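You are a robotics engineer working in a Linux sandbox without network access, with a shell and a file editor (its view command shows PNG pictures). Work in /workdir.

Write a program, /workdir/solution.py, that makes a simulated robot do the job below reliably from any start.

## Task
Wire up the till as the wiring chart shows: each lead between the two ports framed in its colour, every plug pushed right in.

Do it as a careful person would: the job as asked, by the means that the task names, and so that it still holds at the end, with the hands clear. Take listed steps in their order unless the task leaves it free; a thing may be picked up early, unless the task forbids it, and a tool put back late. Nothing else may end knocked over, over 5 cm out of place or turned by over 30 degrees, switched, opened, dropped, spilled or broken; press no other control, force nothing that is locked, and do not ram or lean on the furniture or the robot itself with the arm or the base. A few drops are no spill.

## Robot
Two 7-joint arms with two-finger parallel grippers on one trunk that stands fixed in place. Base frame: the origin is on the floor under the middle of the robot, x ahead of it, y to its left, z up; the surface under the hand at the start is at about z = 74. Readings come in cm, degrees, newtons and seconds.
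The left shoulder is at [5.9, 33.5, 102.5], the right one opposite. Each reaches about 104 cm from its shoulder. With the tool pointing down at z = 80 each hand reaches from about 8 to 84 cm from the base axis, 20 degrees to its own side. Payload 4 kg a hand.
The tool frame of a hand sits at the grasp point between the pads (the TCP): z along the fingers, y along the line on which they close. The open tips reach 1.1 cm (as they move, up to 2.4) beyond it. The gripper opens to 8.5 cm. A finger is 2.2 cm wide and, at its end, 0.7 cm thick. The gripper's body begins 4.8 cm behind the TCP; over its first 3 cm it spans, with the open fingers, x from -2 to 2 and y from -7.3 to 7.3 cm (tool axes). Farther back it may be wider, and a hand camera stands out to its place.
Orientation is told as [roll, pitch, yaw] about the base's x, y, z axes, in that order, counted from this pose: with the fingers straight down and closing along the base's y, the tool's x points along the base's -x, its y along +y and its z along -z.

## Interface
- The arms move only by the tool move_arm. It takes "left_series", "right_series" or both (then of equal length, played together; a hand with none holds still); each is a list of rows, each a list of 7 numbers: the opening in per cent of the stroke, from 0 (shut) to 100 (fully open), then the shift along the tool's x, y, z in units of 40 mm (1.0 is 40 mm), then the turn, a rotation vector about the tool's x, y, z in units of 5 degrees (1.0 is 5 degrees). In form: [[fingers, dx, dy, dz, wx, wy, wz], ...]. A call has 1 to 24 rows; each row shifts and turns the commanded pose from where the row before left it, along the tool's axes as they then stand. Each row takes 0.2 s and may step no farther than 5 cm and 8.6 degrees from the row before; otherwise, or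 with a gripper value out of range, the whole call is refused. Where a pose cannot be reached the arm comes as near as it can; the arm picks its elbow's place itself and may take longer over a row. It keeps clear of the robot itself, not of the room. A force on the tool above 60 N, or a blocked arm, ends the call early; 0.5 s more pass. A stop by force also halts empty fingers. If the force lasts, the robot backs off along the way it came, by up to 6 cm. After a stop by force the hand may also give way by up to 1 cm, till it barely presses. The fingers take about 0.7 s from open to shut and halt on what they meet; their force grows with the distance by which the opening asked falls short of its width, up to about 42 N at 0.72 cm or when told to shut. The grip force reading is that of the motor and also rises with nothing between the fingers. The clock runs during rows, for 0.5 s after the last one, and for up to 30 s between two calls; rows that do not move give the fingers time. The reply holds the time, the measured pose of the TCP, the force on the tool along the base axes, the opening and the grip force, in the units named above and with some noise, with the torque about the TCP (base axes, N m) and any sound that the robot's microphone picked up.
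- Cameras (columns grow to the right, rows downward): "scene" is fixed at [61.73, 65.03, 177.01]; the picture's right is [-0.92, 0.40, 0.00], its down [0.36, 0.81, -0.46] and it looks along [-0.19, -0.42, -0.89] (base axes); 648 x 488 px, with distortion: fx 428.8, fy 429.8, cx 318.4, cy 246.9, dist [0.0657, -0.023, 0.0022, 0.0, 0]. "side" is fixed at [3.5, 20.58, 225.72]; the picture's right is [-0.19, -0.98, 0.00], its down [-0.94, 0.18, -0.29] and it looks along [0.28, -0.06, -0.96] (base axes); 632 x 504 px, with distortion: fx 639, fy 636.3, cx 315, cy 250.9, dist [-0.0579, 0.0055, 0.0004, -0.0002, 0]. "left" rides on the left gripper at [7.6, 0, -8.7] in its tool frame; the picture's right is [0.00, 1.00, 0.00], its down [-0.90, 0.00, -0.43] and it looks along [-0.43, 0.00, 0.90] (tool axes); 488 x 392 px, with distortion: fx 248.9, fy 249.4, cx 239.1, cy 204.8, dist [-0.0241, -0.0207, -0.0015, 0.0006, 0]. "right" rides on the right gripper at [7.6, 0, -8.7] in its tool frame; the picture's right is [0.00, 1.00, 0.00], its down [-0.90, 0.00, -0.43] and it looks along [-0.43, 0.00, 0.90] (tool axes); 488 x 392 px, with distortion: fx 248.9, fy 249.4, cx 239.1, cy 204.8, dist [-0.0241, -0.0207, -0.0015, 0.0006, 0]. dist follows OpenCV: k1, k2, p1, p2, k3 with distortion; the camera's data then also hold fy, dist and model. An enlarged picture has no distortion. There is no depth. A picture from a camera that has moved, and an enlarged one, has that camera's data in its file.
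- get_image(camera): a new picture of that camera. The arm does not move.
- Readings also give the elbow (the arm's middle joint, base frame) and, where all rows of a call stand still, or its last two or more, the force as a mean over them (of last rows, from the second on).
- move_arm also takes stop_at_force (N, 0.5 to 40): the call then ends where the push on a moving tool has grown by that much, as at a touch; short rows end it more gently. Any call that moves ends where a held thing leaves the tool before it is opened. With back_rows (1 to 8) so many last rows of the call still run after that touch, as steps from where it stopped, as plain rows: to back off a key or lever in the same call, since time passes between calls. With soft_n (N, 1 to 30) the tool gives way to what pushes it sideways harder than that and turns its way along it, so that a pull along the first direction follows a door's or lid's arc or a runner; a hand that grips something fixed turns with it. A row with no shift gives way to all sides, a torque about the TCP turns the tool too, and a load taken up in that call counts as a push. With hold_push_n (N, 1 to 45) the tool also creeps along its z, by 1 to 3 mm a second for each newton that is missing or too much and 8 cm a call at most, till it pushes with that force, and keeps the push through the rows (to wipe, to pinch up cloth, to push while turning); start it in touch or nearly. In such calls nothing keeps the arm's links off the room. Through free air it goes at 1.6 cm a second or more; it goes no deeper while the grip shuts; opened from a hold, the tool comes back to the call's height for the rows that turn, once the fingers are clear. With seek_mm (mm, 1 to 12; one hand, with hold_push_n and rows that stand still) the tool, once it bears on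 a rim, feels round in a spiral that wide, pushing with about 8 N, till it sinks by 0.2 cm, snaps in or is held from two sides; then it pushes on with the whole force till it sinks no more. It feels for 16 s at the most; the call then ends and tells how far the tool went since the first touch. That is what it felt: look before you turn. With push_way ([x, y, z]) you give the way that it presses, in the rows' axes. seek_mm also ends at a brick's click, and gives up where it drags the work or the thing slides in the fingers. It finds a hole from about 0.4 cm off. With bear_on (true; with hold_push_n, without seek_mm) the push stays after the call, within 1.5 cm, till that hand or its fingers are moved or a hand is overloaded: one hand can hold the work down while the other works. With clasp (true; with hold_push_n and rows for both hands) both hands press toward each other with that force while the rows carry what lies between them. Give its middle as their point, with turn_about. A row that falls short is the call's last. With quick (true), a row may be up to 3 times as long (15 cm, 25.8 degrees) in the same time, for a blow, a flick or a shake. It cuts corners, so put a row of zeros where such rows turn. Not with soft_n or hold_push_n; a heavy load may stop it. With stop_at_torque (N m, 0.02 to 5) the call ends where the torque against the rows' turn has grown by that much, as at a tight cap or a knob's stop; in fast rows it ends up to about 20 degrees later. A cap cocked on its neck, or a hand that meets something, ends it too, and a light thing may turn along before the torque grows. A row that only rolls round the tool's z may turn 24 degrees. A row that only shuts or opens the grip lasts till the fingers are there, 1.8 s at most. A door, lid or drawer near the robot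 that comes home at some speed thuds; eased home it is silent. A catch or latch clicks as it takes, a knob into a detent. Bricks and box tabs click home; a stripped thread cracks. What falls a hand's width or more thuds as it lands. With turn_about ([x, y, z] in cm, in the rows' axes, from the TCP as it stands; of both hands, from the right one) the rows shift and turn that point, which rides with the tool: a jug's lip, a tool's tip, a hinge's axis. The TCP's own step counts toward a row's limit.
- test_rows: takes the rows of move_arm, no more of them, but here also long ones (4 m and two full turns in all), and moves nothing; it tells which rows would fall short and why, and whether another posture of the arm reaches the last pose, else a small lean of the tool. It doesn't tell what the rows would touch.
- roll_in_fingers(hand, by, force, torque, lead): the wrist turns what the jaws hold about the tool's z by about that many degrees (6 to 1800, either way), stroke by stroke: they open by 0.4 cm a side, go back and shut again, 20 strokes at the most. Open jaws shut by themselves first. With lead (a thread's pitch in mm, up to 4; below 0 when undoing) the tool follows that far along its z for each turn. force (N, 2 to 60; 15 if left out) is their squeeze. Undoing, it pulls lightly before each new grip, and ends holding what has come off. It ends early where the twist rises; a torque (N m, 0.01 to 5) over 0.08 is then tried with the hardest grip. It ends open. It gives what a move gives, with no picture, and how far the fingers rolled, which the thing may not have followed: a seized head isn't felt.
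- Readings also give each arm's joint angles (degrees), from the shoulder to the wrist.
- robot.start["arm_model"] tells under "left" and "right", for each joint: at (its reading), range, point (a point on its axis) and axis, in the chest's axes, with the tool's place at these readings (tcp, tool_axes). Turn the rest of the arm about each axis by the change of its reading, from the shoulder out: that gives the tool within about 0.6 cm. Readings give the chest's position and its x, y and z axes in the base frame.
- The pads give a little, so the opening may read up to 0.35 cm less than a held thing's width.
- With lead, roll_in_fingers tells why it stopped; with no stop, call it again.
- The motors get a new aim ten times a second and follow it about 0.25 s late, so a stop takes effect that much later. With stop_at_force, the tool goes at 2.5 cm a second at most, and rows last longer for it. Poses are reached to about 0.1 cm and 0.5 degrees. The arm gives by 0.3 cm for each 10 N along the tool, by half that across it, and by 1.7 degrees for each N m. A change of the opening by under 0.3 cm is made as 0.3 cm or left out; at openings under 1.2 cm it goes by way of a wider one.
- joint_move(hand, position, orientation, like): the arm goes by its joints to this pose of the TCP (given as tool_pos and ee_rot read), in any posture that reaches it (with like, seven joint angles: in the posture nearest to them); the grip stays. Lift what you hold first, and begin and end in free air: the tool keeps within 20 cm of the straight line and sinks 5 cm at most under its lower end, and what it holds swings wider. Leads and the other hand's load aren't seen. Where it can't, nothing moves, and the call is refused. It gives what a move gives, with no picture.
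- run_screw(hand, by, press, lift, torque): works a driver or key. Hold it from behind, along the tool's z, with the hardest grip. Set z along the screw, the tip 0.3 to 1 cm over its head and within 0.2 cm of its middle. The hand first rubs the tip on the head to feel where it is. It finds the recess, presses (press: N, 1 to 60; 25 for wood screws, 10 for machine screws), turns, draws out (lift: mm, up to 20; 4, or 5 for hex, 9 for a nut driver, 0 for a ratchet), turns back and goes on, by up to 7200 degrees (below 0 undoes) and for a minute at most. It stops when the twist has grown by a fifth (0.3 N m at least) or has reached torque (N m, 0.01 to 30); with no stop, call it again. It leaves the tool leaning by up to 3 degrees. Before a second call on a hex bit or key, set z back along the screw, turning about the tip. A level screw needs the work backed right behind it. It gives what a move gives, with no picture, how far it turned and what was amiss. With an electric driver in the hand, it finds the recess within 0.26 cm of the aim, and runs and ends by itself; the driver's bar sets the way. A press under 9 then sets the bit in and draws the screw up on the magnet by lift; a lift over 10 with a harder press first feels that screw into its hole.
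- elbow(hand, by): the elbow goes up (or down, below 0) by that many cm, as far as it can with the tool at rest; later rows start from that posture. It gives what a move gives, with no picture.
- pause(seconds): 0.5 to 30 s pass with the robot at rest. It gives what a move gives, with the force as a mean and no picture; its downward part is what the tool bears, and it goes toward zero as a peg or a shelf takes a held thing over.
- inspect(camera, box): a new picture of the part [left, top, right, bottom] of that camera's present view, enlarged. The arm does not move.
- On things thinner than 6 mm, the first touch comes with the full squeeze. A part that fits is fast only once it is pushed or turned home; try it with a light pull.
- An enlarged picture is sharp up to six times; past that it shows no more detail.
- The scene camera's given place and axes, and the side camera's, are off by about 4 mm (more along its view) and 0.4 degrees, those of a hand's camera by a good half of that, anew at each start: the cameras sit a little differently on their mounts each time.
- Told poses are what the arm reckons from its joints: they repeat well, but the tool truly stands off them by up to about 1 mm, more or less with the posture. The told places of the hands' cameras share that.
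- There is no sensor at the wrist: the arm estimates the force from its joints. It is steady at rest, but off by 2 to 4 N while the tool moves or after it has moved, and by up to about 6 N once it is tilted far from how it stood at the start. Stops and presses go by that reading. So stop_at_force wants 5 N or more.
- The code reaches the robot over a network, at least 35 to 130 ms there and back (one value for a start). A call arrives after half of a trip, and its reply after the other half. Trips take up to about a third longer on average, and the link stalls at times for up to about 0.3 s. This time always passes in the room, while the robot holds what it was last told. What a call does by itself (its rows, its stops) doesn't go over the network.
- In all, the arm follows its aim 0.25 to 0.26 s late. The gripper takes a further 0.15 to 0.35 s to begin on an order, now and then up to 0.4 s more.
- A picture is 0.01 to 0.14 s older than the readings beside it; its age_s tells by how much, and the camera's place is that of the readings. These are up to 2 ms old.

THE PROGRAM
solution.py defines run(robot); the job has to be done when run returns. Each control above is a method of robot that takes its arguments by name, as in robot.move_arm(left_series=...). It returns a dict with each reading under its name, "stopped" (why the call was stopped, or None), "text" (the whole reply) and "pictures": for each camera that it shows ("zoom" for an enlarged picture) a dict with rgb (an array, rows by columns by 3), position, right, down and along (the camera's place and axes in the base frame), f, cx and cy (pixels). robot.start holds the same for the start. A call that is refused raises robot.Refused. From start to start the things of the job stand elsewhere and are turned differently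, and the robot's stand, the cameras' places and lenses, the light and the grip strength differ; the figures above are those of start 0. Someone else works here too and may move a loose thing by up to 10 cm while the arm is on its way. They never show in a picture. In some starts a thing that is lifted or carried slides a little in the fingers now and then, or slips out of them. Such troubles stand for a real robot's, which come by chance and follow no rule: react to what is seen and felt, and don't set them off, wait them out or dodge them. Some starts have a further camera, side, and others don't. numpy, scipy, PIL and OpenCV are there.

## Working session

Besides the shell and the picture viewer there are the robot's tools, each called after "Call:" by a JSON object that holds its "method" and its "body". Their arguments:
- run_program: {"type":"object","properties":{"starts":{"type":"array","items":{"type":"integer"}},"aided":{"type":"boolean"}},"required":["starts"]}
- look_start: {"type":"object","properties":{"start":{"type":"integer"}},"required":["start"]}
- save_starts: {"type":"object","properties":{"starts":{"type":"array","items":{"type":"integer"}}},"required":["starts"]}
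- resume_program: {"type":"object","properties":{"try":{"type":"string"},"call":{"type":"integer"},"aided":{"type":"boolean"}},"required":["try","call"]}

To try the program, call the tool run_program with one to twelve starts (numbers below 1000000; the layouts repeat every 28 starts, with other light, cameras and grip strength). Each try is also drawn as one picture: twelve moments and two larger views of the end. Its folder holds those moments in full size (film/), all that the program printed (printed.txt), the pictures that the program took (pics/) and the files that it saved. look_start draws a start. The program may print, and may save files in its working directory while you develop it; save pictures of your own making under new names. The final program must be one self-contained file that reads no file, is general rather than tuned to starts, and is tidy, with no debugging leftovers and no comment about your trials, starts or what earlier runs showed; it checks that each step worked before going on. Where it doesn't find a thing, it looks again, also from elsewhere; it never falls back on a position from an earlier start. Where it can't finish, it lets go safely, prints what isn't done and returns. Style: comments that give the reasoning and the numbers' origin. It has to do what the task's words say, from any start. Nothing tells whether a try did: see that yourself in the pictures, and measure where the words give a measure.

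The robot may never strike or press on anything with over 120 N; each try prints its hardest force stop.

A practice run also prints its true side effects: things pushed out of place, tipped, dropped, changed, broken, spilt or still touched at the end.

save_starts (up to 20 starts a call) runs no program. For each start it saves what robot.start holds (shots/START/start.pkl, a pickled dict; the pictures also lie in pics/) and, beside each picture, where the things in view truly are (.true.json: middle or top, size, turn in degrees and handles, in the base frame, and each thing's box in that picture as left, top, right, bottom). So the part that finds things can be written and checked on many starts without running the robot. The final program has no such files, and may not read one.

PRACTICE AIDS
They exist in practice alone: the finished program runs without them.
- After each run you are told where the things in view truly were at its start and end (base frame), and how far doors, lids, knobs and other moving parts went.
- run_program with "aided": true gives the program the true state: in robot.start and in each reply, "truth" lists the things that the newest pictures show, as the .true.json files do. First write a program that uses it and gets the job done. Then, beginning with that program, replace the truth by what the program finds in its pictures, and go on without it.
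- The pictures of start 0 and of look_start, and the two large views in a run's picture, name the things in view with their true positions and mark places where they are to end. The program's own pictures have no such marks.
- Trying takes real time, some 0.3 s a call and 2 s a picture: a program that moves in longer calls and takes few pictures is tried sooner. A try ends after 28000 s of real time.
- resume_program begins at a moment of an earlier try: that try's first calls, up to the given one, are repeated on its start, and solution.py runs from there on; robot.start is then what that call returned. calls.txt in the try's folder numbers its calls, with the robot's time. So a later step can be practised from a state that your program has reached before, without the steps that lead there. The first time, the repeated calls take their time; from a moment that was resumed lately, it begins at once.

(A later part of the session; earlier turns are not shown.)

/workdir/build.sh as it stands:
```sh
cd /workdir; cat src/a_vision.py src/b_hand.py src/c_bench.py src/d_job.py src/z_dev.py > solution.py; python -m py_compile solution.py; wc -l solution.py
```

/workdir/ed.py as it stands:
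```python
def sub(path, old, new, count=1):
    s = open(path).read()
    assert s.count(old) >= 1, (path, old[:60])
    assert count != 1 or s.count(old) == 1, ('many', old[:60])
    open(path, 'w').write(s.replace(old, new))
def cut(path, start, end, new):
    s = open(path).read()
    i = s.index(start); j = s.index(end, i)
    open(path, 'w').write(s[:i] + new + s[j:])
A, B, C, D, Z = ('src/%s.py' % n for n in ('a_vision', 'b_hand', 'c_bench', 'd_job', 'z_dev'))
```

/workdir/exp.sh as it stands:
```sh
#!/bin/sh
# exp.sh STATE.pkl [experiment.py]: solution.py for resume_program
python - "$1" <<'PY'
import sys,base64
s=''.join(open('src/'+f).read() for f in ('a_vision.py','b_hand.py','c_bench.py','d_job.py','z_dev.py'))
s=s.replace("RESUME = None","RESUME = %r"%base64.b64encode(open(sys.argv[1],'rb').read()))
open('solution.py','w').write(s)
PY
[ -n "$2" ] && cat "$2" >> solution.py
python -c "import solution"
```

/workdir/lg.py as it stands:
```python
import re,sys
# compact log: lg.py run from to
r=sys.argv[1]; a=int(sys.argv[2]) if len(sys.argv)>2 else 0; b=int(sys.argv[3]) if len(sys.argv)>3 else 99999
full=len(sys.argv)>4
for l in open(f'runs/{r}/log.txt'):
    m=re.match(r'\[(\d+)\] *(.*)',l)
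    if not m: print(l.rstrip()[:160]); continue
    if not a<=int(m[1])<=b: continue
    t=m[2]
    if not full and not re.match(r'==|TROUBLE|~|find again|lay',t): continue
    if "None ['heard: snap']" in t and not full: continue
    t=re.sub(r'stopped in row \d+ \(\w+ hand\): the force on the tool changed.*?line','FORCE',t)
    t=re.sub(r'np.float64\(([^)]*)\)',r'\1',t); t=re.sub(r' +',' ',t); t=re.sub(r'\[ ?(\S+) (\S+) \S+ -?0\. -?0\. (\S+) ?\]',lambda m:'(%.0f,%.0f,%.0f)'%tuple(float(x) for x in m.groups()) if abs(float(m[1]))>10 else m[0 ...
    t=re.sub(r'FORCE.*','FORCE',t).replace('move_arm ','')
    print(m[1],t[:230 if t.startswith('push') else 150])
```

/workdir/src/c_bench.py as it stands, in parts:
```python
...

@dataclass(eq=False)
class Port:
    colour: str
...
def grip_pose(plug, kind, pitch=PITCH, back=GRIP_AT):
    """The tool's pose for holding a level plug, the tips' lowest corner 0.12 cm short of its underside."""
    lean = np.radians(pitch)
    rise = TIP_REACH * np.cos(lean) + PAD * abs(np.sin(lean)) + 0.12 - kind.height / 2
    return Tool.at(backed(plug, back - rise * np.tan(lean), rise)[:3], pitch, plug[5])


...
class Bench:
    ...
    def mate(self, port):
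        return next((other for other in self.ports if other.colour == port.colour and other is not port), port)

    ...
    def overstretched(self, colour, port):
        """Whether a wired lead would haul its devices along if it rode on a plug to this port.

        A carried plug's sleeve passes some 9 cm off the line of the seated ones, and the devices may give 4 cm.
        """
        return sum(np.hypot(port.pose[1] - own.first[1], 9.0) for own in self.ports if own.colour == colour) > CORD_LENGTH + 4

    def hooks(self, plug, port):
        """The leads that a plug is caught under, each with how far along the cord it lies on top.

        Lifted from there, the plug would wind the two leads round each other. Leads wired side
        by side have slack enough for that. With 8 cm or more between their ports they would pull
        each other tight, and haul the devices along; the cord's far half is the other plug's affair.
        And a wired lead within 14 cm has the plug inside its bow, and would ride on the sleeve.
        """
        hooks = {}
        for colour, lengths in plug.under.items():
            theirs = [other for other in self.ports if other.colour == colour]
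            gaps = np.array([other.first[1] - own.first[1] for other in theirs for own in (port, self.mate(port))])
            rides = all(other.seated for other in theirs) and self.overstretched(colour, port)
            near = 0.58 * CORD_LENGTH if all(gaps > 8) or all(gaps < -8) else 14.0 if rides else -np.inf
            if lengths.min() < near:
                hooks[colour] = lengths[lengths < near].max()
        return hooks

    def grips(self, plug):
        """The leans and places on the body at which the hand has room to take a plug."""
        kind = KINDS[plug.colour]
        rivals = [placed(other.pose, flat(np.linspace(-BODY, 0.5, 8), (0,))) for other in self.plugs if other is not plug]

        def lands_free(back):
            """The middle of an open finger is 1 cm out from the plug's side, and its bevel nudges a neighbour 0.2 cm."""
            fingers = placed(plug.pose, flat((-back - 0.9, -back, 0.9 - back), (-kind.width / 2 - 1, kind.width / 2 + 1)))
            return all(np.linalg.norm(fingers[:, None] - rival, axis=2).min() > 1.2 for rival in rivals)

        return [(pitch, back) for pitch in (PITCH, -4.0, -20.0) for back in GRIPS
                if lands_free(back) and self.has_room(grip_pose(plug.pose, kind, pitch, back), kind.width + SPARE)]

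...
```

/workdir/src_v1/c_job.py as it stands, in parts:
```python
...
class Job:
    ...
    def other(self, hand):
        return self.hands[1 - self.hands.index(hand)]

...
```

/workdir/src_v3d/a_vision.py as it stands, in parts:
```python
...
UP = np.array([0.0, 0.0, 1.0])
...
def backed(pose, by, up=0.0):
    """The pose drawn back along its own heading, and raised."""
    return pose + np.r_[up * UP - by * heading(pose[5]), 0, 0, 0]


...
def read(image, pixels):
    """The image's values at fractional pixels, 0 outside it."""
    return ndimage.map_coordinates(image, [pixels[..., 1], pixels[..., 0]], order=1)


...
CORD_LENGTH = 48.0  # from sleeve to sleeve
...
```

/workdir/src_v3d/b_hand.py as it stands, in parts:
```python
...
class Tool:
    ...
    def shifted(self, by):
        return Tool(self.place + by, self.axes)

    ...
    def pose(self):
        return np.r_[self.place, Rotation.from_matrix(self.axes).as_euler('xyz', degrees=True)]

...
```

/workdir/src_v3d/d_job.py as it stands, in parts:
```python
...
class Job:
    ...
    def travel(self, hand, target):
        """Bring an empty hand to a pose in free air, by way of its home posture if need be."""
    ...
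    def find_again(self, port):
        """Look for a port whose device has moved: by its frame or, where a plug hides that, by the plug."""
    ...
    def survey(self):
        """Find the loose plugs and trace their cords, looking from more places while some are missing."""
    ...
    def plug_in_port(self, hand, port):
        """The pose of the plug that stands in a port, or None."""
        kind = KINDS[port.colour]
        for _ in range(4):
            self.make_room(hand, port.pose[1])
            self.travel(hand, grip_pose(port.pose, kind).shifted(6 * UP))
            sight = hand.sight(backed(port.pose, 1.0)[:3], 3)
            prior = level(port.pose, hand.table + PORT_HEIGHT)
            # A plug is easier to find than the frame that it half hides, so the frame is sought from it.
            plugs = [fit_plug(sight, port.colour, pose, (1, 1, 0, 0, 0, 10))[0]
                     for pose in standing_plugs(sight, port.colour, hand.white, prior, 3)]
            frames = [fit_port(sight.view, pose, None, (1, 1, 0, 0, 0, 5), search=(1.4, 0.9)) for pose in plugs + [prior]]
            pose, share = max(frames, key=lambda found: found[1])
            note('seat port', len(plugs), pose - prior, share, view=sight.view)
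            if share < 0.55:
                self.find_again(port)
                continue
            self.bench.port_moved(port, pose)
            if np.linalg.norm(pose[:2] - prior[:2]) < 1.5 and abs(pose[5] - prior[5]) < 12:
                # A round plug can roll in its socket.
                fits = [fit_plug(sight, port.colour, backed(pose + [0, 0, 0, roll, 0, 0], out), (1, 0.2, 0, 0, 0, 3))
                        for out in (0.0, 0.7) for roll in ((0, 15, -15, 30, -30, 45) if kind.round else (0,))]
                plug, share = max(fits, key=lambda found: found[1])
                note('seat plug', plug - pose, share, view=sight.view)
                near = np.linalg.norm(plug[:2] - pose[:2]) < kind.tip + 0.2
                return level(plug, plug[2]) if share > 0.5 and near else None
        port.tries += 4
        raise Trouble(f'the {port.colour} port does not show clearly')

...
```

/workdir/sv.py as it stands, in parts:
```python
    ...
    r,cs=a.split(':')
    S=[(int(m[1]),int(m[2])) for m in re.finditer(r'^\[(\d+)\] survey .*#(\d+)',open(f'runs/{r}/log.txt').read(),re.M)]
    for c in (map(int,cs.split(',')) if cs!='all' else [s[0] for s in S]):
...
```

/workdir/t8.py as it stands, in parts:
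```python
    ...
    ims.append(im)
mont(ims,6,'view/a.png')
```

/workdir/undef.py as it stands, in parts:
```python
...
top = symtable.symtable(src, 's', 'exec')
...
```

Call:
{"method": "run_program", "body": {"starts": [122,131,112,114,116,118,119,121,123,124,125,126]}}

```text
start 122: the program ran to its end; ended at 892 s after 720 calls; force stops 0; side effects: none; picture: runs/028_start122/film.png
truly, at the start (base frame, cm): yellow lead middle [46.2, -0.2, 74.5]; yellow plug middle [60.1, -0.3, 74.5], turned -70.0 degrees; yellow plug middle [55.6, 9.4, 74.6], turned -67.0 degrees; blue lead middle [36.3, 22.6, 74.2]; blue plug middle [48.5, 16.4, 74.7], turned -96.0 degrees; blue plug middle [49.5, 26.3, 74.7], turned -96.0 degrees; green lead middle [44.8, -34.3, 74.3]; green plug middle [54.1, -24.5, 74.5], turned -65.0 degrees; green plug middle [58.3, -33.5, 74.5], turned -65.0 degrees; red lead middle [45.5, 1.5, 74.3]; red plug middle [59.1, 4.1, 74.6], turned -96.0 degrees; red plug middle [57.2, -5.6, 74.6], turned -101.0 degrees; white lead middle [42.1, -43.1, 74.4]; white plug middle [54.6, -37.8, 74.7], turned -90.0 degrees; white plug middle [54.9, -47.9, 74.6], turned -89.0 degrees; card terminal middle [72.3, -30.0, 77.6], turned -88.0 degrees
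truly, at the end (base frame, cm): yellow lead middle [53.8, 14.6, 76.0]; yellow plug middle [64.6, 1.6, 78.0], turned -91.0 degrees; yellow plug middle [64.9, 27.5, 77.9], turned -88.0 degrees; blue lead middle [52.8, 5.0, 75.8]; blue plug middle [64.9, -3.9, 78.0], turned -90.0 degrees; blue plug middle [65.1, 13.9, 78.0], turned -89.0 degrees; green lead middle [53.1, -19.9, 75.8]; green plug middle [64.7, -9.4, 78.0], turned -88.0 degrees; green plug middle [64.9, -29.9, 78.0], turned -90.0 degrees; red lead middle [53.8, -27.9, 76.0]; red plug middle [64.9, -14.9, 78.0], turned -89.0 degrees; red plug middle [65.2, -40.3, 78.0], turned -90.0 degrees; white lead middle [54.4, -34.9, 75.9]; white plug middle [64.8, -20.5, 78.0], turned -88.0 degrees; white plug middle [64.7, -50.0, 78.0], turned -97.0 degrees; receipt printer middle [73.1, 13.9, 79.9], turned -90.0 degrees
All ten plugs were seen to be right in.

start 131: the program ran to its end; ended at 1058 s after 936 calls; force stops 0; side effects: none; picture: runs/028_start131/film.png
truly, at the start (base frame, cm): yellow lead middle [28.0, 5.8, 74.3]; yellow plug middle [41.5, 4.0, 74.5], turned -76.0 degrees; yellow plug middle [39.1, 13.7, 74.5], turned -76.0 degrees; blue lead middle [26.8, 30.3, 74.3]; blue plug middle [36.0, 20.1, 74.7], turned -117.0 degrees; blue plug middle [40.5, 29.1, 74.7], turned -117.0 degrees; green lead middle [29.5, -19.3, 74.4]; green plug middle [42.9, -19.4, 74.5], turned -111.0 degrees; green plug middle [39.6, -28.6, 74.5], turned -112.0 degrees; red lead middle [30.8, -9.8, 74.4]; red plug middle [42.7, -2.4, 74.6], turned -77.0 degrees; red plug middle [44.3, -12.3, 74.6], turned -79.0 degrees; white lead middle [30.5, -47.7, 74.3]; white plug middle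 [39.8, -37.9, 74.6], turned -65.0 degrees; white plug middle [44.0, -46.9, 74.6], turned -65.0 degrees; price display middle [58.0, -35.3, 84.4], turned -90.0 degrees
truly, at the end (base frame, cm): yellow lead middle [38.5, 17.5, 75.9]; yellow plug middle [49.9, 6.0, 77.9], turned -91.0 degrees; yellow plug middle [49.7, 30.3, 78.0], turned -85.0 degrees; blue lead middle [37.9, 9.1, 75.9]; blue plug middle [50.1, 0.5, 78.0], turned -91.0 degrees; blue plug middle [50.1, 18.0, 78.0], turned -92.0 degrees; green lead middle [38.2, -16.3, 75.7]; green plug middle [49.8, -5.2, 77.9], turned -85.0 degrees; green plug middle [49.9, -25.5, 77.9], turned -90.0 degrees; red lead middle [39.0, -22.8, 76.1]; red plug middle [50.2, -35.3, 78.0], turned -90.0 degrees; red plug middle [50.2, -10.5, 78.0], turned 90.0 degrees; white lead middle [39.5, -30.4, 76.0]; white plug middle [49.9, -16.1, 78.0], turned -88.0 degrees; white plug middle [49.8, -45.1, 77.9], turned -92.0 degrees; receipt printer middle [58.1, 17.9, 79.9], turned -90.0 degrees
All ten plugs were seen to be right in.

start 112: the program ran to its end; ended at 696 s after 599 calls; force stops 0; side effects: none; picture: runs/028_start112/film.png
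truly, at the start (base frame, cm): yellow lead middle [30.1, 14.5, 74.3]; yellow plug middle [43.2, 10.6, 74.5], turned -87.0 degrees; yellow plug middle [42.3, 20.5, 74.5], turned -85.0 degrees; blue lead middle [29.5, 27.2, 74.3]; blue plug middle [43.2, 28.5, 74.7], turned -63.0 degrees; blue plug middle [38.7, 37.4, 74.7], turned -63.0 degrees; green lead middle [36.4, -16.9, 74.3]; green plug middle [48.6, -11.0, 74.5], turned -86.0 degrees; green plug middle [49.3, -20.9, 74.5], turned -86.0 degrees; red lead middle [37.0, 4.2, 74.3]; red plug middle [50.4, 7.9, 74.6], turned -96.0 degrees; red plug middle [49.3, -2.1, 74.6], turned -96.0 degrees; white lead middle [36.3, -32.5, 74.3]; white plug middle [48.6, -26.7, 74.6], turned -86.0 degrees; white plug middle [49.3, -36.6, 74.6], turned -86.0 degrees; card terminal middle [63.0, -20.5, 77.6], turned -90.0 degrees
truly, at the end (base frame, cm): yellow lead middle [43.8, 20.4, 76.3]; yellow plug middle [54.9, 11.0, 77.9], turned -90.0 degrees; yellow plug middle [54.3, 35.1, 78.0], turned -81.0 degrees; blue lead middle [43.1, 16.1, 76.1]; blue plug middle [55.1, 5.6, 78.0], turned -92.0 degrees; blue plug middle [55.1, 22.4, 78.0], turned -91.0 degrees; green lead middle [43.2, -10.3, 75.8]; green plug middle [54.9, 0.0, 78.0], turned -90.0 degrees; green plug middle [54.9, -20.5, 78.0], turned -90.0 degrees; red lead middle [43.7, -18.2, 76.0]; red plug middle [55.1, -5.5, 78.0], turned -90.0 degrees; red plug middle [55.2, -30.4, 78.0], turned -90.0 degrees; white lead middle [44.4, -25.5, 75.9]; white plug middle [54.8, -11.1, 78.0], turned -88.0 degrees; white plug middle [54.8, -39.8, 78.0], turned -93.0 degrees; receipt printer middle [63.1, 22.3, 79.9], turned -90.0 degrees
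All ten plugs were seen to be right in.

start 114: the program ran to its end; ended at 704 s after 611 calls; force stops 0; side effects: none; picture: runs/028_start114/film.png
truly, at the start (base frame, cm): yellow lead middle [32.0, 14.2, 74.2]; yellow plug middle [43.6, 7.1, 74.6], turned -100.0 degrees; yellow plug middle [45.3, 17.1, 74.5], turned -100.0 degrees; blue lead middle [37.4, 30.0, 74.3]; blue plug middle [49.0, 22.6, 74.7], turned -101.0 degrees; blue plug middle [50.9, 32.4, 74.7], turned -101.0 degrees; green lead middle [42.1, -17.1, 74.3]; green plug middle [52.6, -8.4, 74.5], turned -72.0 degrees; green plug middle [55.6, -17.9, 74.5], turned -72.0 degrees; red lead middle [39.1, 2.7, 74.3]; red plug middle [51.1, 9.7, 74.6], turned -82.0 degrees; red plug middle [52.7, -0.2, 74.6], turned -81.0 degrees; white lead middle [40.5, -35.6, 74.3]; white plug middle [48.1, -24.3, 74.6], turned -56.0 degrees; white plug middle [53.8, -32.6, 74.6], turned -56.0 degrees; receipt printer middle [68.0, 28.5, 79.9], turned -90.0 degrees
truly, at the end (base frame, cm): yellow lead middle [49.4, 23.4, 76.7]; yellow plug middle [59.8, 15.9, 77.9], turned -91.0 degrees; yellow plug middle [59.4, 39.1, 78.0], turned -71.0 degrees; blue lead middle [47.9, 20.3, 76.0]; blue plug middle [60.1, 10.4, 78.0], turned -91.0 degrees; blue plug middle [60.1, 28.5, 78.0], turned -91.0 degrees; green lead middle [48.2, -5.7, 75.7]; green plug middle [59.9, 4.9, 78.0], turned -89.0 degrees; green plug middle [59.9, -15.5, 77.9], turned -90.0 degrees; red lead middle [48.8, -13.1, 76.0]; red plug middle [60.2, -0.6, 78.0], turned -90.0 degrees; red plug middle [60.2, -25.3, 78.0], turned -90.0 degrees; white lead middle [49.7, -21.0, 75.9]; white plug middle [59.9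, -6.2, 78.0], turned -88.0 degrees; white plug middle [59.9, -35.9, 78.0], turned -92.0 degrees; receipt printer middle [68.1, 28.5, 79.9], turned -90.0 degrees
All ten plugs were seen to be right in.

start 116: the program ran to its end; ended at 686 s after 586 calls; force stops 0; side effects: none; picture: runs/028_start116/film.png
truly, at the start (base frame, cm): yellow lead middle [35.1, 8.5, 74.3]; yellow plug middle [45.7, 0.0, 74.6], turned -106.0 degrees; yellow plug middle [48.8, 9.7, 74.5], turned -106.0 degrees; blue lead middle [33.9, 36.5, 74.3]; blue plug middle [44.9, 28.2, 74.7], turned -106.0 degrees; blue plug middle [47.6, 37.8, 74.7], turned -106.0 degrees; green lead middle [36.8, -22.5, 74.3]; green plug middle [46.3, -13.0, 74.5], turned -67.0 degrees; green plug middle [50.3, -21.9, 74.6], turned -66.0 degrees; red lead middle [39.3, -2.4, 74.3]; red plug middle [51.1, 4.7, 74.6], turned -83.0 degrees; red plug middle [52.9, -5.1, 74.6], turned -80.0 degrees; white lead middle [36.8, -26.7, 74.4]; white plug middle [51.5, -28.7, 74.6], turned -113.0 degrees; white plug middle [44.5, -36.4, 74.6], turned -113.0 degrees; receipt printer middle [65.2, 23.7, 79.9], turned -92.0 degrees
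truly, at the end (base frame, cm): yellow lead middle [49.1, 24.5, 75.9]; yellow plug middle [59.9, 11.1, 78.0], turned -92.0 degrees; yellow plug middle [59.9, 37.9, 78.0], turned -89.0 degrees; blue lead middle [47.9, 14.5, 76.0]; blue plug middle [60.1, 5.5, 78.0], turned -91.0 degrees; blue plug middle [60.1, 23.6, 78.0], turned -91.0 degrees; green lead middle [48.7, -11.8, 75.6]; green plug middle [59.9, 0.0, 78.0], turned -89.0 degrees; green plug middle [59.9, -20.5, 77.9], turned -90.0 degrees; red lead middle [48.8, -17.1, 76.0]; red plug middle [60.1, -5.5, 78.0], turned -90.0 degrees; red plug middle [60.2, -30.3, 78.0], turned -91.0 degrees; white lead middle [49.4, -25.5, 75.9]; white plug middle [59.9, -11.1, 78.0], turned -88.0 degrees; white plug middle [59.7, -40.2, 78.0], turned -96.0 degrees; price display middle [68.1, -30.3, 84.4], turned -90.0 degrees
All ten plugs were seen to be right in.

start 118: the program ran to its end; ended at 1059 s after 917 calls; force stops 0; side effects: none; picture: runs/028_start118/film.png
truly, at the start (base frame, cm): yellow lead middle [26.9, 11.3, 74.3]; yellow plug middle [38.9, 4.9, 74.5], turned -96.0 degrees; yellow plug middle [40.0, 14.8, 74.5], turned -96.0 degrees; blue lead middle [32.3, 33.8, 74.3]; blue plug middle [39.3, 22.0, 74.7], turned -128.0 degrees; blue plug middle [45.5, 29.8, 74.7], turned -128.0 degrees; green lead middle [28.6, -19.1, 74.3]; green plug middle [42.7, -14.2, 74.5], turned -88.0 degrees; green plug middle [39.6, -23.7, 74.6], turned -82.0 degrees; red lead middle [30.9, -4.9, 74.3]; red plug middle [43.9, -0.4, 74.6], turned -92.0 degrees; red plug middle [43.6, -10.4, 74.6], turned -92.0 degrees; white lead middle [31.2, -30.3, 74.4]; white plug middle [44.3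, -28.6, 74.6], turned -104.0 degrees; white plug middle [42.6, -38.4, 74.6], turned -103.0 degrees; receipt printer middle [55.9, 18.8, 79.9], turned -89.0 degrees
truly, at the end (base frame, cm): yellow lead middle [37.9, 18.4, 76.1]; yellow plug middle [46.7, 3.9, 78.0], turned -84.0 degrees; yellow plug middle [49.6, 31.1, 78.0], turned -83.0 degrees; blue lead middle [36.6, 4.6, 76.4]; blue plug middle [47.6, -1.7, 78.1], turned -80.0 degrees; blue plug middle [48.5, 17.4, 78.0], turned -82.0 degrees; green lead middle [34.7, -4.4, 75.2]; green plug middle [48.2, -7.1, 78.0], turned -81.0 degrees; green plug middle [40.8, -3.5, 74.5], turned -78.0 degrees; red lead middle [39.3, -18.8, 76.7]; red plug middle [49.1, -12.5, 78.0], turned -82.0 degrees; red plug middle [49.8, -33.6, 78.0], turned -98.0 degrees; white lead middle [39.3, -30.5, 75.6]; white plug middle [49.6, -18.0, 78.0], turned -82.0 degrees; white plug middle [49.8, -45.1, 78.0], turned -95.0 degrees; receipt printer middle [56.4, 18.3, 79.9], turned -84.0 degrees
Not done: no plug was seen right in at the green port at y = -26; no plug was seen right in at the blue port at y = 19.

start 119: the program ran to its end; ended at 733 s after 603 calls; force stops 0; side effects: none; picture: runs/028_start119/film.png
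truly, at the start (base frame, cm): yellow lead middle [35.3, 12.4, 74.3]; yellow plug middle [48.2, 7.9, 74.5], turned -88.0 degrees; yellow plug middle [47.8, 17.9, 74.5], turned -88.0 degrees; blue lead middle [41.1, 30.2, 74.3]; blue plug middle [53.7, 24.7, 74.7], turned -92.0 degrees; blue plug middle [54.1, 34.7, 74.7], turned -92.0 degrees; green lead middle [40.9, -7.3, 74.4]; green plug middle [54.3, -6.1, 74.5], turned -106.0 degrees; green plug middle [51.5, -15.7, 74.5], turned -106.0 degrees; red lead middle [39.5, -4.0, 74.3]; red plug middle [53.0, -0.7, 74.6], turned -97.0 degrees; red plug middle [51.7, -10.6, 74.6], turned -97.0 degrees; white lead middle [38.1, -45.0, 74.3]; white plug middle [49.9, -38.1, 74.6], turned -81.0 degrees; white plug middle [51.3, -48.0, 74.6], turned -81.0 degrees; receipt printer middle [66.6, 18.6, 79.9], turned -93.0 degrees
truly, at the end (base frame, cm): yellow lead middle [48.9, 19.7, 75.9]; yellow plug middle [59.9, 6.8, 78.0], turned -92.0 degrees; yellow plug middle [59.8, 32.8, 78.0], turned -89.0 degrees; blue lead middle [47.9, 9.8, 75.9]; blue plug middle [60.1, 1.3, 78.0], turned -91.0 degrees; blue plug middle [60.1, 18.5, 78.0], turned -90.0 degrees; green lead middle [48.3, -15.3, 75.7]; green plug middle [59.9, -4.3, 78.0], turned -89.0 degrees; green plug middle [59.9, -25.5, 77.9], turned -90.0 degrees; red lead middle [48.9, -22.7, 76.0]; red plug middle [60.2, -9.8, 78.0], turned -90.0 degrees; red plug middle [60.2, -35.3, 78.0], turned -90.0 degrees; white lead middle [49.8, -30.3, 75.9]; white plug middle [59.9, -15.3, 78.0], turned -88.0 degrees; white plug middle [59.9, -45.4, 78.0], turned -93.0 degrees; receipt printer middle [68.1, 18.5, 79.9], turned -90.0 degrees
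All ten plugs were seen to be right in.

start 121: the program ran to its end; ended at 756 s after 649 calls; force stops 0; side effects: none; picture: runs/028_start121/film.png
truly, at the start (base frame, cm): yellow lead middle [33.7, 21.2, 74.3]; yellow plug middle [45.6, 14.7, 74.5], turned -97.0 degrees; yellow plug middle [46.8, 24.6, 74.5], turned -97.0 degrees; blue lead middle [36.6, 43.7, 74.3]; blue plug middle [49.0, 37.7, 74.7], turned -95.0 degrees; blue plug middle [49.8, 47.7, 74.7], turned -95.0 degrees; green lead middle [34.3, -10.0, 74.3]; green plug middle [45.8, -2.8, 74.5], turned -80.0 degrees; green plug middle [47.6, -12.7, 74.5], turned -80.0 degrees; red lead middle [39.8, 7.3, 74.3]; red plug middle [52.6, 13.9, 74.6], turned -90.0 degrees; red plug middle [52.6, 3.9, 74.6], turned -90.0 degrees; white lead middle [42.2, -27.0, 74.3]; white plug middle [55.4, -30.1, 74.6], turned -125.0 degrees; white plug middle [49.7, -38.3, 74.6], turned -125.0 degrees; receipt printer middle [66.6, 28.4, 79.9], turned -86.0 degrees
truly, at the end (base frame, cm): yellow lead middle [48.6, 29.1, 75.9]; yellow plug middle [59.7, 16.6, 77.9], turned -96.0 degrees; yellow plug middle [59.9, 41.1, 78.0], turned -89.0 degrees; blue lead middle [47.4, 19.4, 76.0]; blue plug middle [59.6, 11.0, 78.0], turned -94.0 degrees; blue plug middle [59.9, 28.0, 78.0], turned -86.0 degrees; green lead middle [47.8, -5.2, 75.8]; green plug middle [59.1, 5.4, 78.0], turned -92.0 degrees; green plug middle [59.9, -15.5, 78.0], turned -90.0 degrees; red lead middle [48.3, -13.7, 76.0]; red plug middle [58.9, 0.0, 78.0], turned -93.0 degrees; red plug middle [60.2, -25.4, 78.0], turned -90.0 degrees; white lead middle [49.1, -20.3, 75.9]; white plug middle [58.5,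 -5.5, 78.0], turned -92.0 degrees; white plug middle [60.0, -35.0, 78.0], turned -91.0 degrees; receipt printer middle [67.8, 28.4, 79.9], turned -87.0 degrees
All ten plugs were seen to be right in.

start 123: the program ran to its end; ended at 774 s after 631 calls; force stops 0; side effects: none; picture: runs/028_start123/film.png
truly, at the start (base frame, cm): yellow lead middle [38.8, 0.7, 74.3]; yellow plug middle [51.8, -3.2, 74.5], turned -85.0 degrees; yellow plug middle [51.0, 6.7, 74.5], turned -85.0 degrees; blue lead middle [37.5, 23.3, 74.3]; blue plug middle [51.1, 25.4, 74.7], turned -60.0 degrees; blue plug middle [46.1, 34.0, 74.7], turned -60.0 degrees; green lead middle [34.5, -15.4, 74.3]; green plug middle [44.4, -6.1, 74.5], turned -68.0 degrees; green plug middle [48.1, -15.4, 74.5], turned -68.0 degrees; red lead middle [41.3, -1.5, 74.5]; red plug middle [54.7, 1.2, 74.6], turned -101.0 degrees; red plug middle [52.8, -8.6, 74.6], turned -101.0 degrees; white lead middle [31.6, -32.8, 74.2]; white plug middle [45.1, -31.7, 74.6], turned -107.0 degrees; white plug middle [42.2, -41.3, 74.6], turned -107.0 degrees; receipt printer middle [67.4, 18.8, 79.9], turned -91.0 degrees
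truly, at the end (base frame, cm): yellow lead middle [48.9, 19.1, 76.0]; yellow plug middle [59.9, 5.9, 78.0], turned -90.0 degrees; yellow plug middle [59.7, 31.9, 78.0], turned -93.0 degrees; blue lead middle [48.0, 9.5, 75.8]; blue plug middle [60.1, 0.5, 78.0], turned -91.0 degrees; blue plug middle [60.1, 18.8, 78.0], turned -90.0 degrees; green lead middle [48.2, -15.2, 75.7]; green plug middle [59.9, -5.1, 78.0], turned -89.0 degrees; green plug middle [59.9, -25.5, 77.9], turned -90.0 degrees; red lead middle [51.8, -23.6, 77.9]; red plug middle [60.1, -35.3, 78.0], turned 90.0 degrees; red plug middle [60.2, -10.6, 78.0], turned 90.0 degrees; white lead middle [49.7, -30.8, 75.9]; white plug middle [59.9, -16.1, 78.0], turned -89.0 degrees; white plug middle [60.0, -45.4, 78.0], turned -91.0 degrees; receipt printer middle [68.1, 18.8, 79.9], turned -90.0 degrees
All ten plugs were seen to be right in.

start 124: the program ran to its end; ended at 664 s after 550 calls; force stops 0; side effects: none; picture: runs/028_start124/film.png
truly, at the start (base frame, cm): yellow lead middle [43.8, 21.3, 74.3]; yellow plug middle [55.6, 13.9, 74.5], turned -98.0 degrees; yellow plug middle [56.7, 23.8, 74.5], turned -98.0 degrees; blue lead middle [45.1, 23.4, 74.4]; blue plug middle [58.6, 17.9, 74.7], turned -88.0 degrees; blue plug middle [57.1, 28.0, 74.7], turned -98.0 degrees; green lead middle [36.8, -8.8, 74.5]; green plug middle [48.4, -1.6, 74.5], turned -80.0 degrees; green plug middle [50.1, -11.3, 74.6], turned -81.0 degrees; red lead middle [42.9, -1.9, 74.3]; red plug middle [55.5, 3.9, 74.6], turned -87.0 degrees; red plug middle [56.1, -6.1, 74.6], turned -87.0 degrees; white lead middle [36.7, -15.8, 74.2]; white plug middle [50.1, -17.9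, 74.6], turned -120.0 degrees; white plug middle [45.0, -26.6, 74.6], turned -119.0 degrees; price display middle [72.3, -30.5, 84.4], turned -90.0 degrees
truly, at the end (base frame, cm): yellow lead middle [53.6, 23.3, 75.9]; yellow plug middle [64.9, 11.3, 78.0], turned -91.0 degrees; yellow plug middle [64.9, 35.2, 78.1], turned -90.0 degrees; blue lead middle [52.9, 14.7, 75.9]; blue plug middle [65.1, 5.8, 78.0], turned -91.0 degrees; blue plug middle [65.1, 23.5, 78.0], turned -90.0 degrees; green lead middle [53.8, -11.7, 75.6]; green plug middle [64.9, 0.3, 78.0], turned -90.0 degrees; green plug middle [64.9, -20.5, 78.0], turned -90.0 degrees; red lead middle [53.9, -17.1, 76.0]; red plug middle [65.2, -5.2, 78.0], turned -89.0 degrees; red plug middle [65.2, -30.4, 78.0], turned -90.0 degrees; white lead middle [54.8, -25.4, 75.8]; white plug middle [65.0, -10.7, 78.0], turned -89.0 degrees; white plug middle [65.0, -40.0, 78.0], turned -90.0 degrees; price display middle [73.1, -30.4, 84.4], turned -90.0 degrees
All ten plugs were seen to be right in.

start 125: the program ran to its end; ended at 759 s after 629 calls; force stops 0; side effects: none; picture: runs/028_start125/film.png
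truly, at the start (base frame, cm): yellow lead middle [31.1, 17.5, 74.4]; yellow plug middle [41.8, 9.2, 74.5], turned -106.0 degrees; yellow plug middle [44.6, 18.8, 74.5], turned -106.0 degrees; blue lead middle [29.4, 36.5, 74.3]; blue plug middle [41.4, 29.7, 74.7], turned -98.0 degrees; blue plug middle [42.8, 39.6, 74.7], turned -98.0 degrees; green lead middle [31.5, -9.9, 74.4]; green plug middle [45.0, -9.3, 74.5], turned -109.0 degrees; green plug middle [41.8, -18.8, 74.5], turned -109.0 degrees; red lead middle [38.1, 11.5, 74.3]; red plug middle [51.8, 13.6, 74.6], turned -102.0 degrees; red plug middle [49.6, 3.9, 74.6], turned -102.0 degrees; white lead middle [35.1, -17.4, 74.3]; white plug middle [48.6, -18.7, 74.6], turned -117.0 degrees; white plug middle [44.1, -27.6, 74.6], turned -117.0 degrees; price display middle [63.0, -30.3, 84.4], turned -90.0 degrees
truly, at the end (base frame, cm): yellow lead middle [46.1, 22.0, 76.4]; yellow plug middle [54.9, 11.1, 78.0], turned -93.0 degrees; yellow plug middle [54.6, 37.1, 78.0], turned -83.0 degrees; blue lead middle [43.0, 13.4, 76.0]; blue plug middle [55.1, 5.5, 78.0], turned -91.0 degrees; blue plug middle [55.1, 23.5, 77.9], turned -90.0 degrees; green lead middle [43.2, -10.1, 75.9]; green plug middle [54.9, 0.0, 78.0], turned -90.0 degrees; green plug middle [54.9, -20.5, 78.0], turned -91.0 degrees; red lead middle [43.8, -17.9, 76.1]; red plug middle [55.2, -5.5, 78.0], turned -90.0 degrees; red plug middle [55.2, -30.3, 78.0], turned -90.0 degrees; white lead middle [44.6, -25.4, 75.7]; white plug middle [55.0, -11.1, 78.0], turned -89.0 degrees; white plug middle [54.6, -40.6, 78.0], turned -99.0 degrees; receipt printer middle [63.1, 23.5, 79.9], turned -90.0 degrees
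All ten plugs were seen to be right in.

start 126: the program ran to its end; ended at 682 s after 563 calls; force stops 0; side effects: none; picture: runs/028_start126/film.png
truly, at the start (base frame, cm): yellow lead middle [46.6, 7.1, 74.3]; yellow plug middle [59.8, 3.8, 74.5], turned -82.0 degrees; yellow plug middle [58.4, 13.7, 74.5], turned -82.0 degrees; blue lead middle [50.8, 27.6, 74.3]; blue plug middle [64.6, 27.5, 74.7], turned -69.0 degrees; blue plug middle [61.1, 36.8, 74.7], turned -69.0 degrees; green lead middle [46.2, -10.0, 74.3]; green plug middle [59.2, -6.3, 74.5], turned -88.0 degrees; green plug middle [58.4, -16.1, 74.5], turned -95.0 degrees; red lead middle [49.7, -9.0, 74.4]; red plug middle [60.5, -1.6, 74.6], turned -82.0 degrees; red plug middle [64.1, -11.4, 74.6], turned -81.0 degrees; white lead middle [50.2, -46.0, 74.3]; white plug middle [59.6, -36.2, 74.6], turned -65.0 degrees; white plug middle [63.8, -45.2, 74.6], turned -65.0 degrees
truly, at the end (base frame, cm): yellow lead middle [59.1, 16.0, 76.0]; yellow plug middle [69.9, 6.6, 77.9], turned -93.0 degrees; yellow plug middle [69.5, 30.2, 78.0], turned -80.0 degrees; blue lead middle [58.0, 10.4, 76.1]; blue plug middle [70.1, 1.0, 78.0], turned -91.0 degrees; blue plug middle [70.1, 18.5, 78.0], turned -90.0 degrees; green lead middle [58.3, -15.0, 75.8]; green plug middle [69.9, -4.5, 78.0], turned -90.0 degrees; green plug middle [69.9, -25.5, 77.9], turned -90.0 degrees; red lead middle [58.9, -22.6, 76.1]; red plug middle [70.2, -10.0, 78.0], turned -90.0 degrees; red plug middle [70.2, -35.6, 78.0], turned -90.0 degrees; white lead middle [59.8, -30.7, 75.9]; white plug middle [69.8, -15.6, 78.0], turned -88.0 degrees; white plug middle [69.9, -45.6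, 78.0], turned -89.0 degrees; price display middle [78.1, -35.7, 84.4], turned -90.0 degrees
All ten plugs were seen to be right in.
```

```bash
cd /workdir; python lg.py 028_start118 | cut -c1-130 | sed -n 1,64p
```

```text
50 == yellow ('left', -12.0, True) (41,5,-6) (51,6,0) 
91 == yellow ('left', -12.0, True) (42,15,6) (51,31,7) 
134 == white ('right', -12.0, True) (44,-39,-12) (51,-45,-4) 
178 == red ('right', -12.0, True) (45,-10,0) (51,-35,-0) 
224 == red ('right', -12.0, True) (45,-3,60) (51,-11,-0) 
267 == blue ('left', -12.0, True) (41,21,-36) (51,0,0) 
308 == drag blue (49,31,48) hidden False hooks {} grips 0 first False 
337 == blue ('left', -12.0, True) (42,23,42) (49,19,1) 
389 == green ('right', -12.0, True) (44,-15,0) (52,-5,-0) 
436 == doubtful red (52,-35,0) True 
446 find again red [array([ 50.56, -33.57, 78. , 0. , 0. , 0. ])] 
457 == white ('right', -12.0, True) (47,-29,-12) (52,-16,0) 
503 == drag green (42,-13,84) hidden False hooks {} grips 0 first False 
533 == drag green (46,-14,36) hidden False hooks {'blue': 4.5} grips 0 first False 
563 == drag green (36,-4,-36) hidden False hooks {'blue': 13.9} grips 12 first False 
591 == drag green (40,-5,-78) hidden False hooks {'blue': 3.9000000000000004, 'yellow': 24.3} grips 12 first False 
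619 == drag green (44,8,30) hidden False hooks {'blue': 13.3} grips 12 first False 
637 ~ FORCE
638 ~ FORCE
643 TROUBLE the left arm stopped: FORCE
651 == doubtful white (52,-16,0) True 
660 == doubtful red (50,-12,8) True 
665 == doubtful green (50,-7,8) True 
672 == doubtful blue (49,-1,8) True 
679 == doubtful yellow (48,4,8) True 
686 == doubtful blue (52,19,-0) True 
690 ~ FORCE
691 ~ FORCE
691 TROUBLE the left arm stopped: FORCE
697 == doubtful blue (52,19,-0) True 
701 ~ FORCE
702 ~ FORCE
702 TROUBLE the left arm stopped: FORCE
708 == doubtful blue (52,19,-0) True 
712 ~ FORCE
713 ~ FORCE
713 TROUBLE the left arm stopped: FORCE
719 == doubtful blue (52,19,-0) True 
723 ~ FORCE
724 ~ FORCE
724 TROUBLE the left arm stopped: FORCE
730 == doubtful blue (52,19,-0) True 
734 ~ FORCE
735 ~ FORCE
735 TROUBLE the left arm stopped: FORCE
741 == doubtful blue (52,19,-0) True 
745 ~ FORCE
746 ~ FORCE
746 TROUBLE the left arm stopped: FORCE
752 == doubtful blue (52,19,-0) True 
756 ~ FORCE
757 ~ FORCE
757 TROUBLE the left arm stopped: FORCE
763 == doubtful blue (52,19,-0) True 
767 ~ FORCE
768 ~ FORCE
768 TROUBLE the left arm stopped: FORCE
774 == doubtful blue (52,19,-0) True 
778 ~ FORCE
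779 ~ FORCE
779 TROUBLE the left arm stopped: FORCE
785 == doubtful blue (52,19,-0) True 
789 ~ FORCE
790 ~ FORCE
```

```bash
cd /workdir && cat > ms.py <<'E'
import cv2,re,sys,numpy as np
# ms.py RUN x0 x1 cols call...: crops of survey overlays
r,x0,x1,cols=sys.argv[1],*map(int,sys.argv[2:5]); ims=[]
L=[(int(m[1]),int(m[2])) for m in re.finditer(r'\[(\d+)\] survey.*#(\d+)',open(f'runs/{r}/log.txt').read())]
for c in map(int,sys.argv[5:]):
    c,n=min(L,key=lambda t:abs(t[0]-c))
    im=cv2.imread(f'runs/{r}/n%03d.jpg'%n)[40:,x0:x1].copy(); cv2.putText(im,str(c),(5,20),0,.7,(255,0,255),2); ims.append(im)
while len(ims)%cols: ims.append(ims[0]*0)
cv2.imwrite('view/a.png',np.concatenate([np.concatenate(ims[i:i+cols],1) for i in range(0,len(ims),cols)]))
E
awk -F'[][]' '$2>=380 && $2<=650' runs/028_start118/log.txt | grep -E "costs|pinched" | cut -c1-120; python ms.py 028_start118 100 780 3 386 436 457 503 533 563 591 619 651
```

```text
[386] costs w-29:12.2rg g-25:7.8wr g-15:1.9wr 
[456] costs w-29:1.1rg g-26:6.4wr 
[503] costs g-13:0.1wr 
[518] pinched 0.32 [0.8 0.9 1.6] goal [ 33.16   2.3   74.2    0.     0.   -98.51] 
[533] costs g-14:0.1wrb 
[548] pinched 0.32 [0.  2.2 0.5] goal [ 28.16  10.12  74.2    0.     0.   -82.  ] 
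[563] costs g-4:0.6rb 
[576] pinched 0.36 [-2.1  0.1  6.5] goal [ 41.62  13.62  74.2    0.     0.   205.98] 
[591] costs g-5:2.5by 
[604] pinched 0.32 [-3.4  0.7  5.8] goal [ 34.19  15.4   74.29   0.     0.   -64.17] 
[619] costs g8:5.2b 
[634] pinched 0.29 [-2.3  1.   5.7] goal [34.68 -6.71 74.2   0.    0.   77.67] 
```

View /workdir/view/a.png

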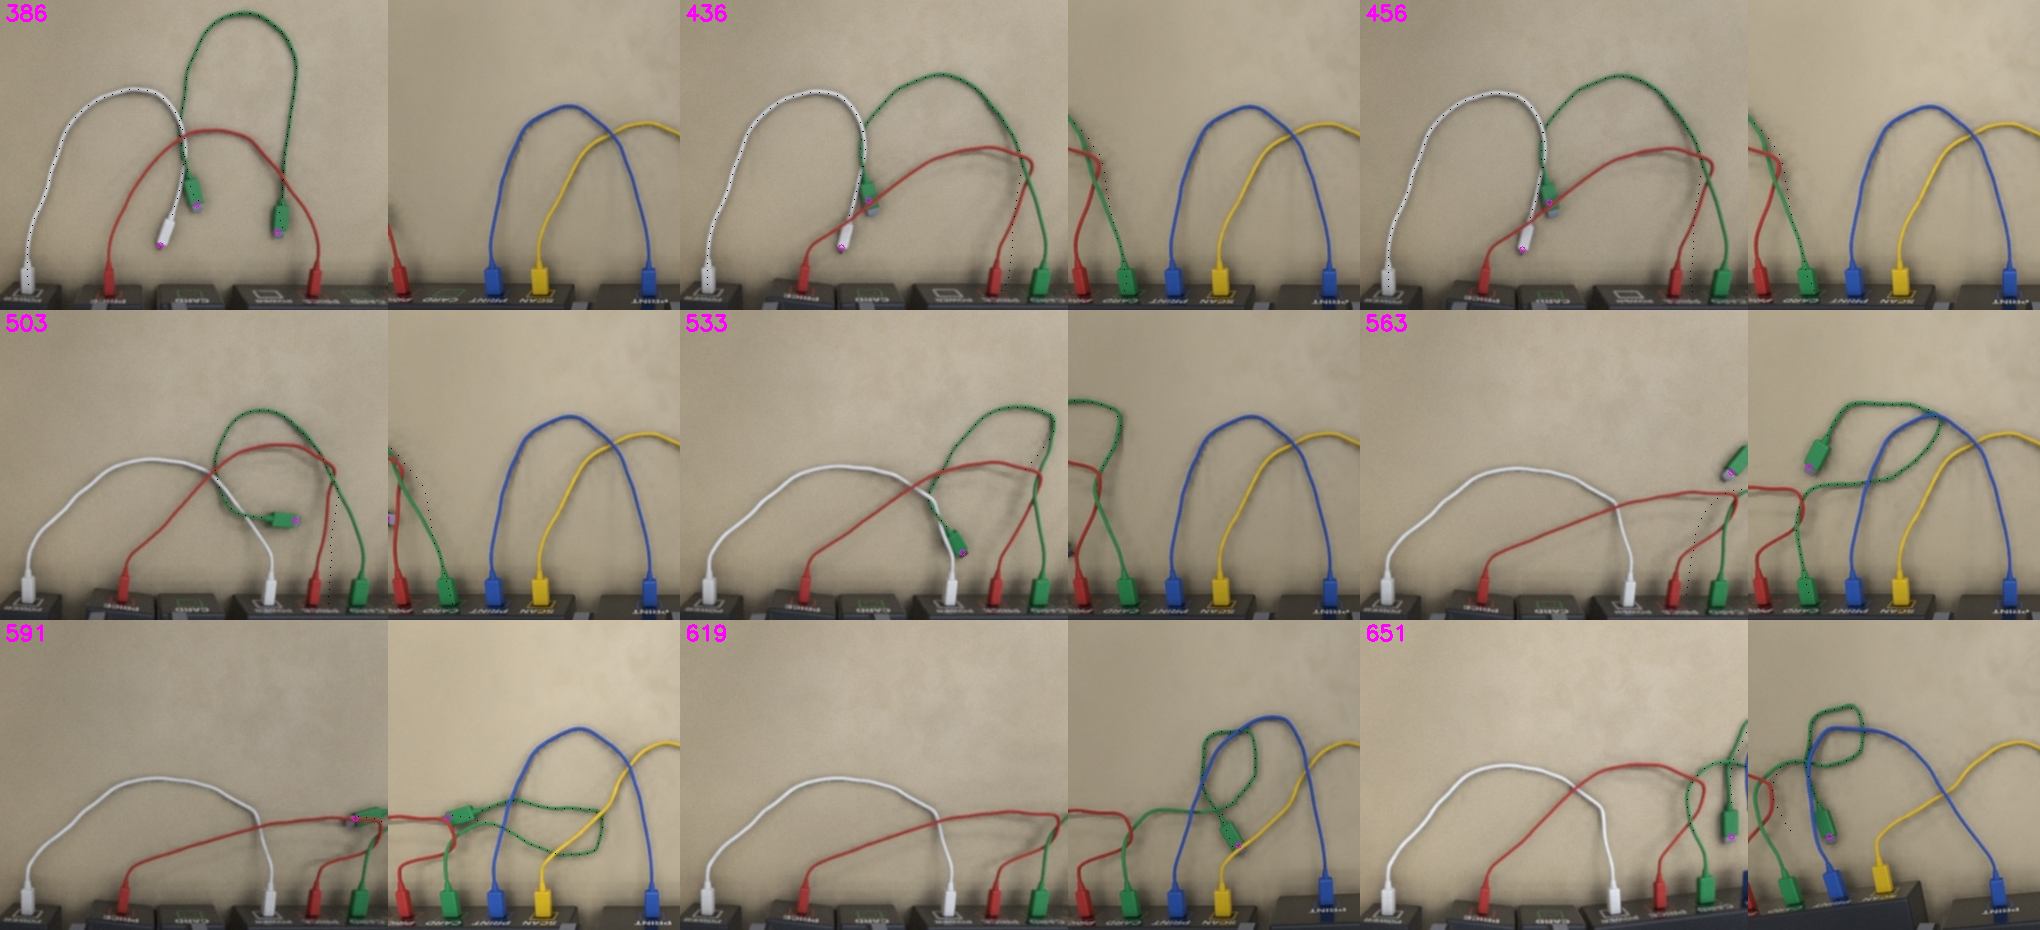

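```bash
cd /workdir && cat > p5.py <<'E'
from ed import *
cut(C, "    def hooks(self, plug, port):", "    def grips(self, plug):", '''    def hooks(self, plug, port):
        """The leads that a plug is caught under, each with how far along the cord it lies on top.

        Lifted from there, the plug would wind the two leads round each other. Leads wired side
        by side have slack enough for that. With 8 cm or more between their ports they would pull
        each other tight, and haul the devices along; the cord's far half is the other plug's affair.
        And a wired lead within 14 cm has the plug inside its bow, and would ride on the sleeve.
        """
        hooks = {}
        for colour, lengths in plug.under.items():
            theirs = [other for other in self.ports if other.colour == colour]
            wired, ys = all(other.seated for other in theirs), np.array([other.first[1] for other in theirs])
            # A plug that is beside a wired lead, on the side of its port, only draws its cord out from under it.
            if wired and one_side(np.r_[plug.pose[1] - ys, port.first[1] - ys], 2.0):
                continue
            apart = one_side(np.r_[port.first[1] - ys, self.mate(port).first[1] - ys], 8.0)
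            near = 0.58 * CORD_LENGTH if apart else 14.0 if wired and self.overstretched(colour, port) else -np.inf
            if lengths.min() < near:
                hooks[colour] = lengths[lengths < near].max()
        return hooks

''')
sub(C, '''@dataclass
class Hold:''', '''def one_side(offsets, least):
    """Whether all the offsets go the same way, by more than `least`."""
    return all(offsets > least) or all(offsets < -least)


@dataclass
class Hold:''')
sub(D, '''            self.travel(hand, grip_pose(port.pose, kind).shifted(6 * UP))
            sight = hand.sight(backed(port.pose, 1.0)[:3], 3)
''', '''            try:
                self.travel(hand, grip_pose(port.pose, kind).shifted(6 * UP))
            except Trouble:
                # The device may have been pulled forward, into the fingers' way.
                self.find_again(port)
                continue
            sight = hand.sight(backed(port.pose, 1.0)[:3], 3)
''')
E
python p5.py && sh build.sh && python undef.py | tail -1; ls runs/028_start118/*.pkl | sed 's/.*state//' | tr '\n' ' '; sed -n 641,644p runs/028_start118/calls.txt; sh exp.sh runs/028_start118/state0643.pkl
```

```text
1973 solution.py
unused globals []
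0043.pkl 0084.pkl 0127.pkl 0169.pkl 0215.pkl 0260.pkl 0302.pkl 0330.pkl 0380.pkl 0430.pkl 0497.pkl 0527.pkl 0557.pkl 0585.pkl 0613.pkl 0643.pkl 0691.pkl 0702.pkl 0713.pkl 0724.pkl 0735.pkl 0746.pkl 0757.pkl 0768.pkl 0779.pkl 0790.pkl 0801.pkl 0812.pkl 0823.pkl 0834.pkl 0845.pkl 0856.pkl 0867.pkl 0878.pkl 0889.pkl 0900.pkl 641 796.8 s move_arm
642 798.1 s move_arm
643 800.2 s move_arm
644 800.4 s test_rows
```

Call:
{"method": "resume_program", "body": {"try": "028_start118", "call": 643}}

```text
start 118: the program ran to its end; ended at 1186 s after 342 calls; force stops 0; side effects: none; picture: runs/029_start118/film.png
truly, at the start (base frame, cm): yellow lead middle [26.9, 11.3, 74.3]; yellow plug middle [38.9, 4.9, 74.5], turned -96.0 degrees; yellow plug middle [40.0, 14.8, 74.5], turned -96.0 degrees; blue lead middle [32.3, 33.8, 74.3]; blue plug middle [39.3, 22.0, 74.7], turned -128.0 degrees; blue plug middle [45.5, 29.8, 74.7], turned -128.0 degrees; green lead middle [28.6, -19.1, 74.3]; green plug middle [42.7, -14.2, 74.5], turned -88.0 degrees; green plug middle [39.6, -23.7, 74.6], turned -82.0 degrees; red lead middle [30.9, -4.9, 74.3]; red plug middle [43.9, -0.4, 74.6], turned -92.0 degrees; red plug middle [43.6, -10.4, 74.6], turned -92.0 degrees; white lead middle [31.2, -30.3, 74.4]; white plug middle [44.3, -28.6, 74.6], turned -104.0 degrees; white plug middle [42.6, -38.4, 74.6], turned -103.0 degrees; receipt printer middle [55.9, 18.8, 79.9], turned -89.0 degrees
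truly, at the end (base frame, cm): yellow lead middle [37.8, 18.4, 76.1]; yellow plug middle [46.6, 3.8, 78.0], turned -84.0 degrees; yellow plug middle [49.6, 31.1, 78.0], turned -83.0 degrees; blue lead middle [37.3, 4.1, 76.4]; blue plug middle [47.5, -1.7, 78.0], turned -83.0 degrees; blue plug middle [47.9, 18.6, 78.0], turned -88.0 degrees; green lead middle [40.6, -13.4, 77.4]; green plug middle [48.1, -7.2, 77.9], turned -82.0 degrees; green plug middle [49.9, -25.5, 77.9], turned -89.0 degrees; red lead middle [40.5, -17.9, 76.2]; red plug middle [49.1, -12.6, 78.0], turned -82.0 degrees; red plug middle [49.8, -33.6, 78.0], turned -97.0 degrees; white lead middle [39.3, -30.6, 75.6]; white plug middle [49.6, -18.1, 78.0], turned -82.0 degrees; white plug middle [49.8, -45.1, 78.0], turned -95.0 degrees; receipt printer middle [55.9, 19.0, 79.9], turned -87.0 degrees
All ten plugs were seen to be right in.
```

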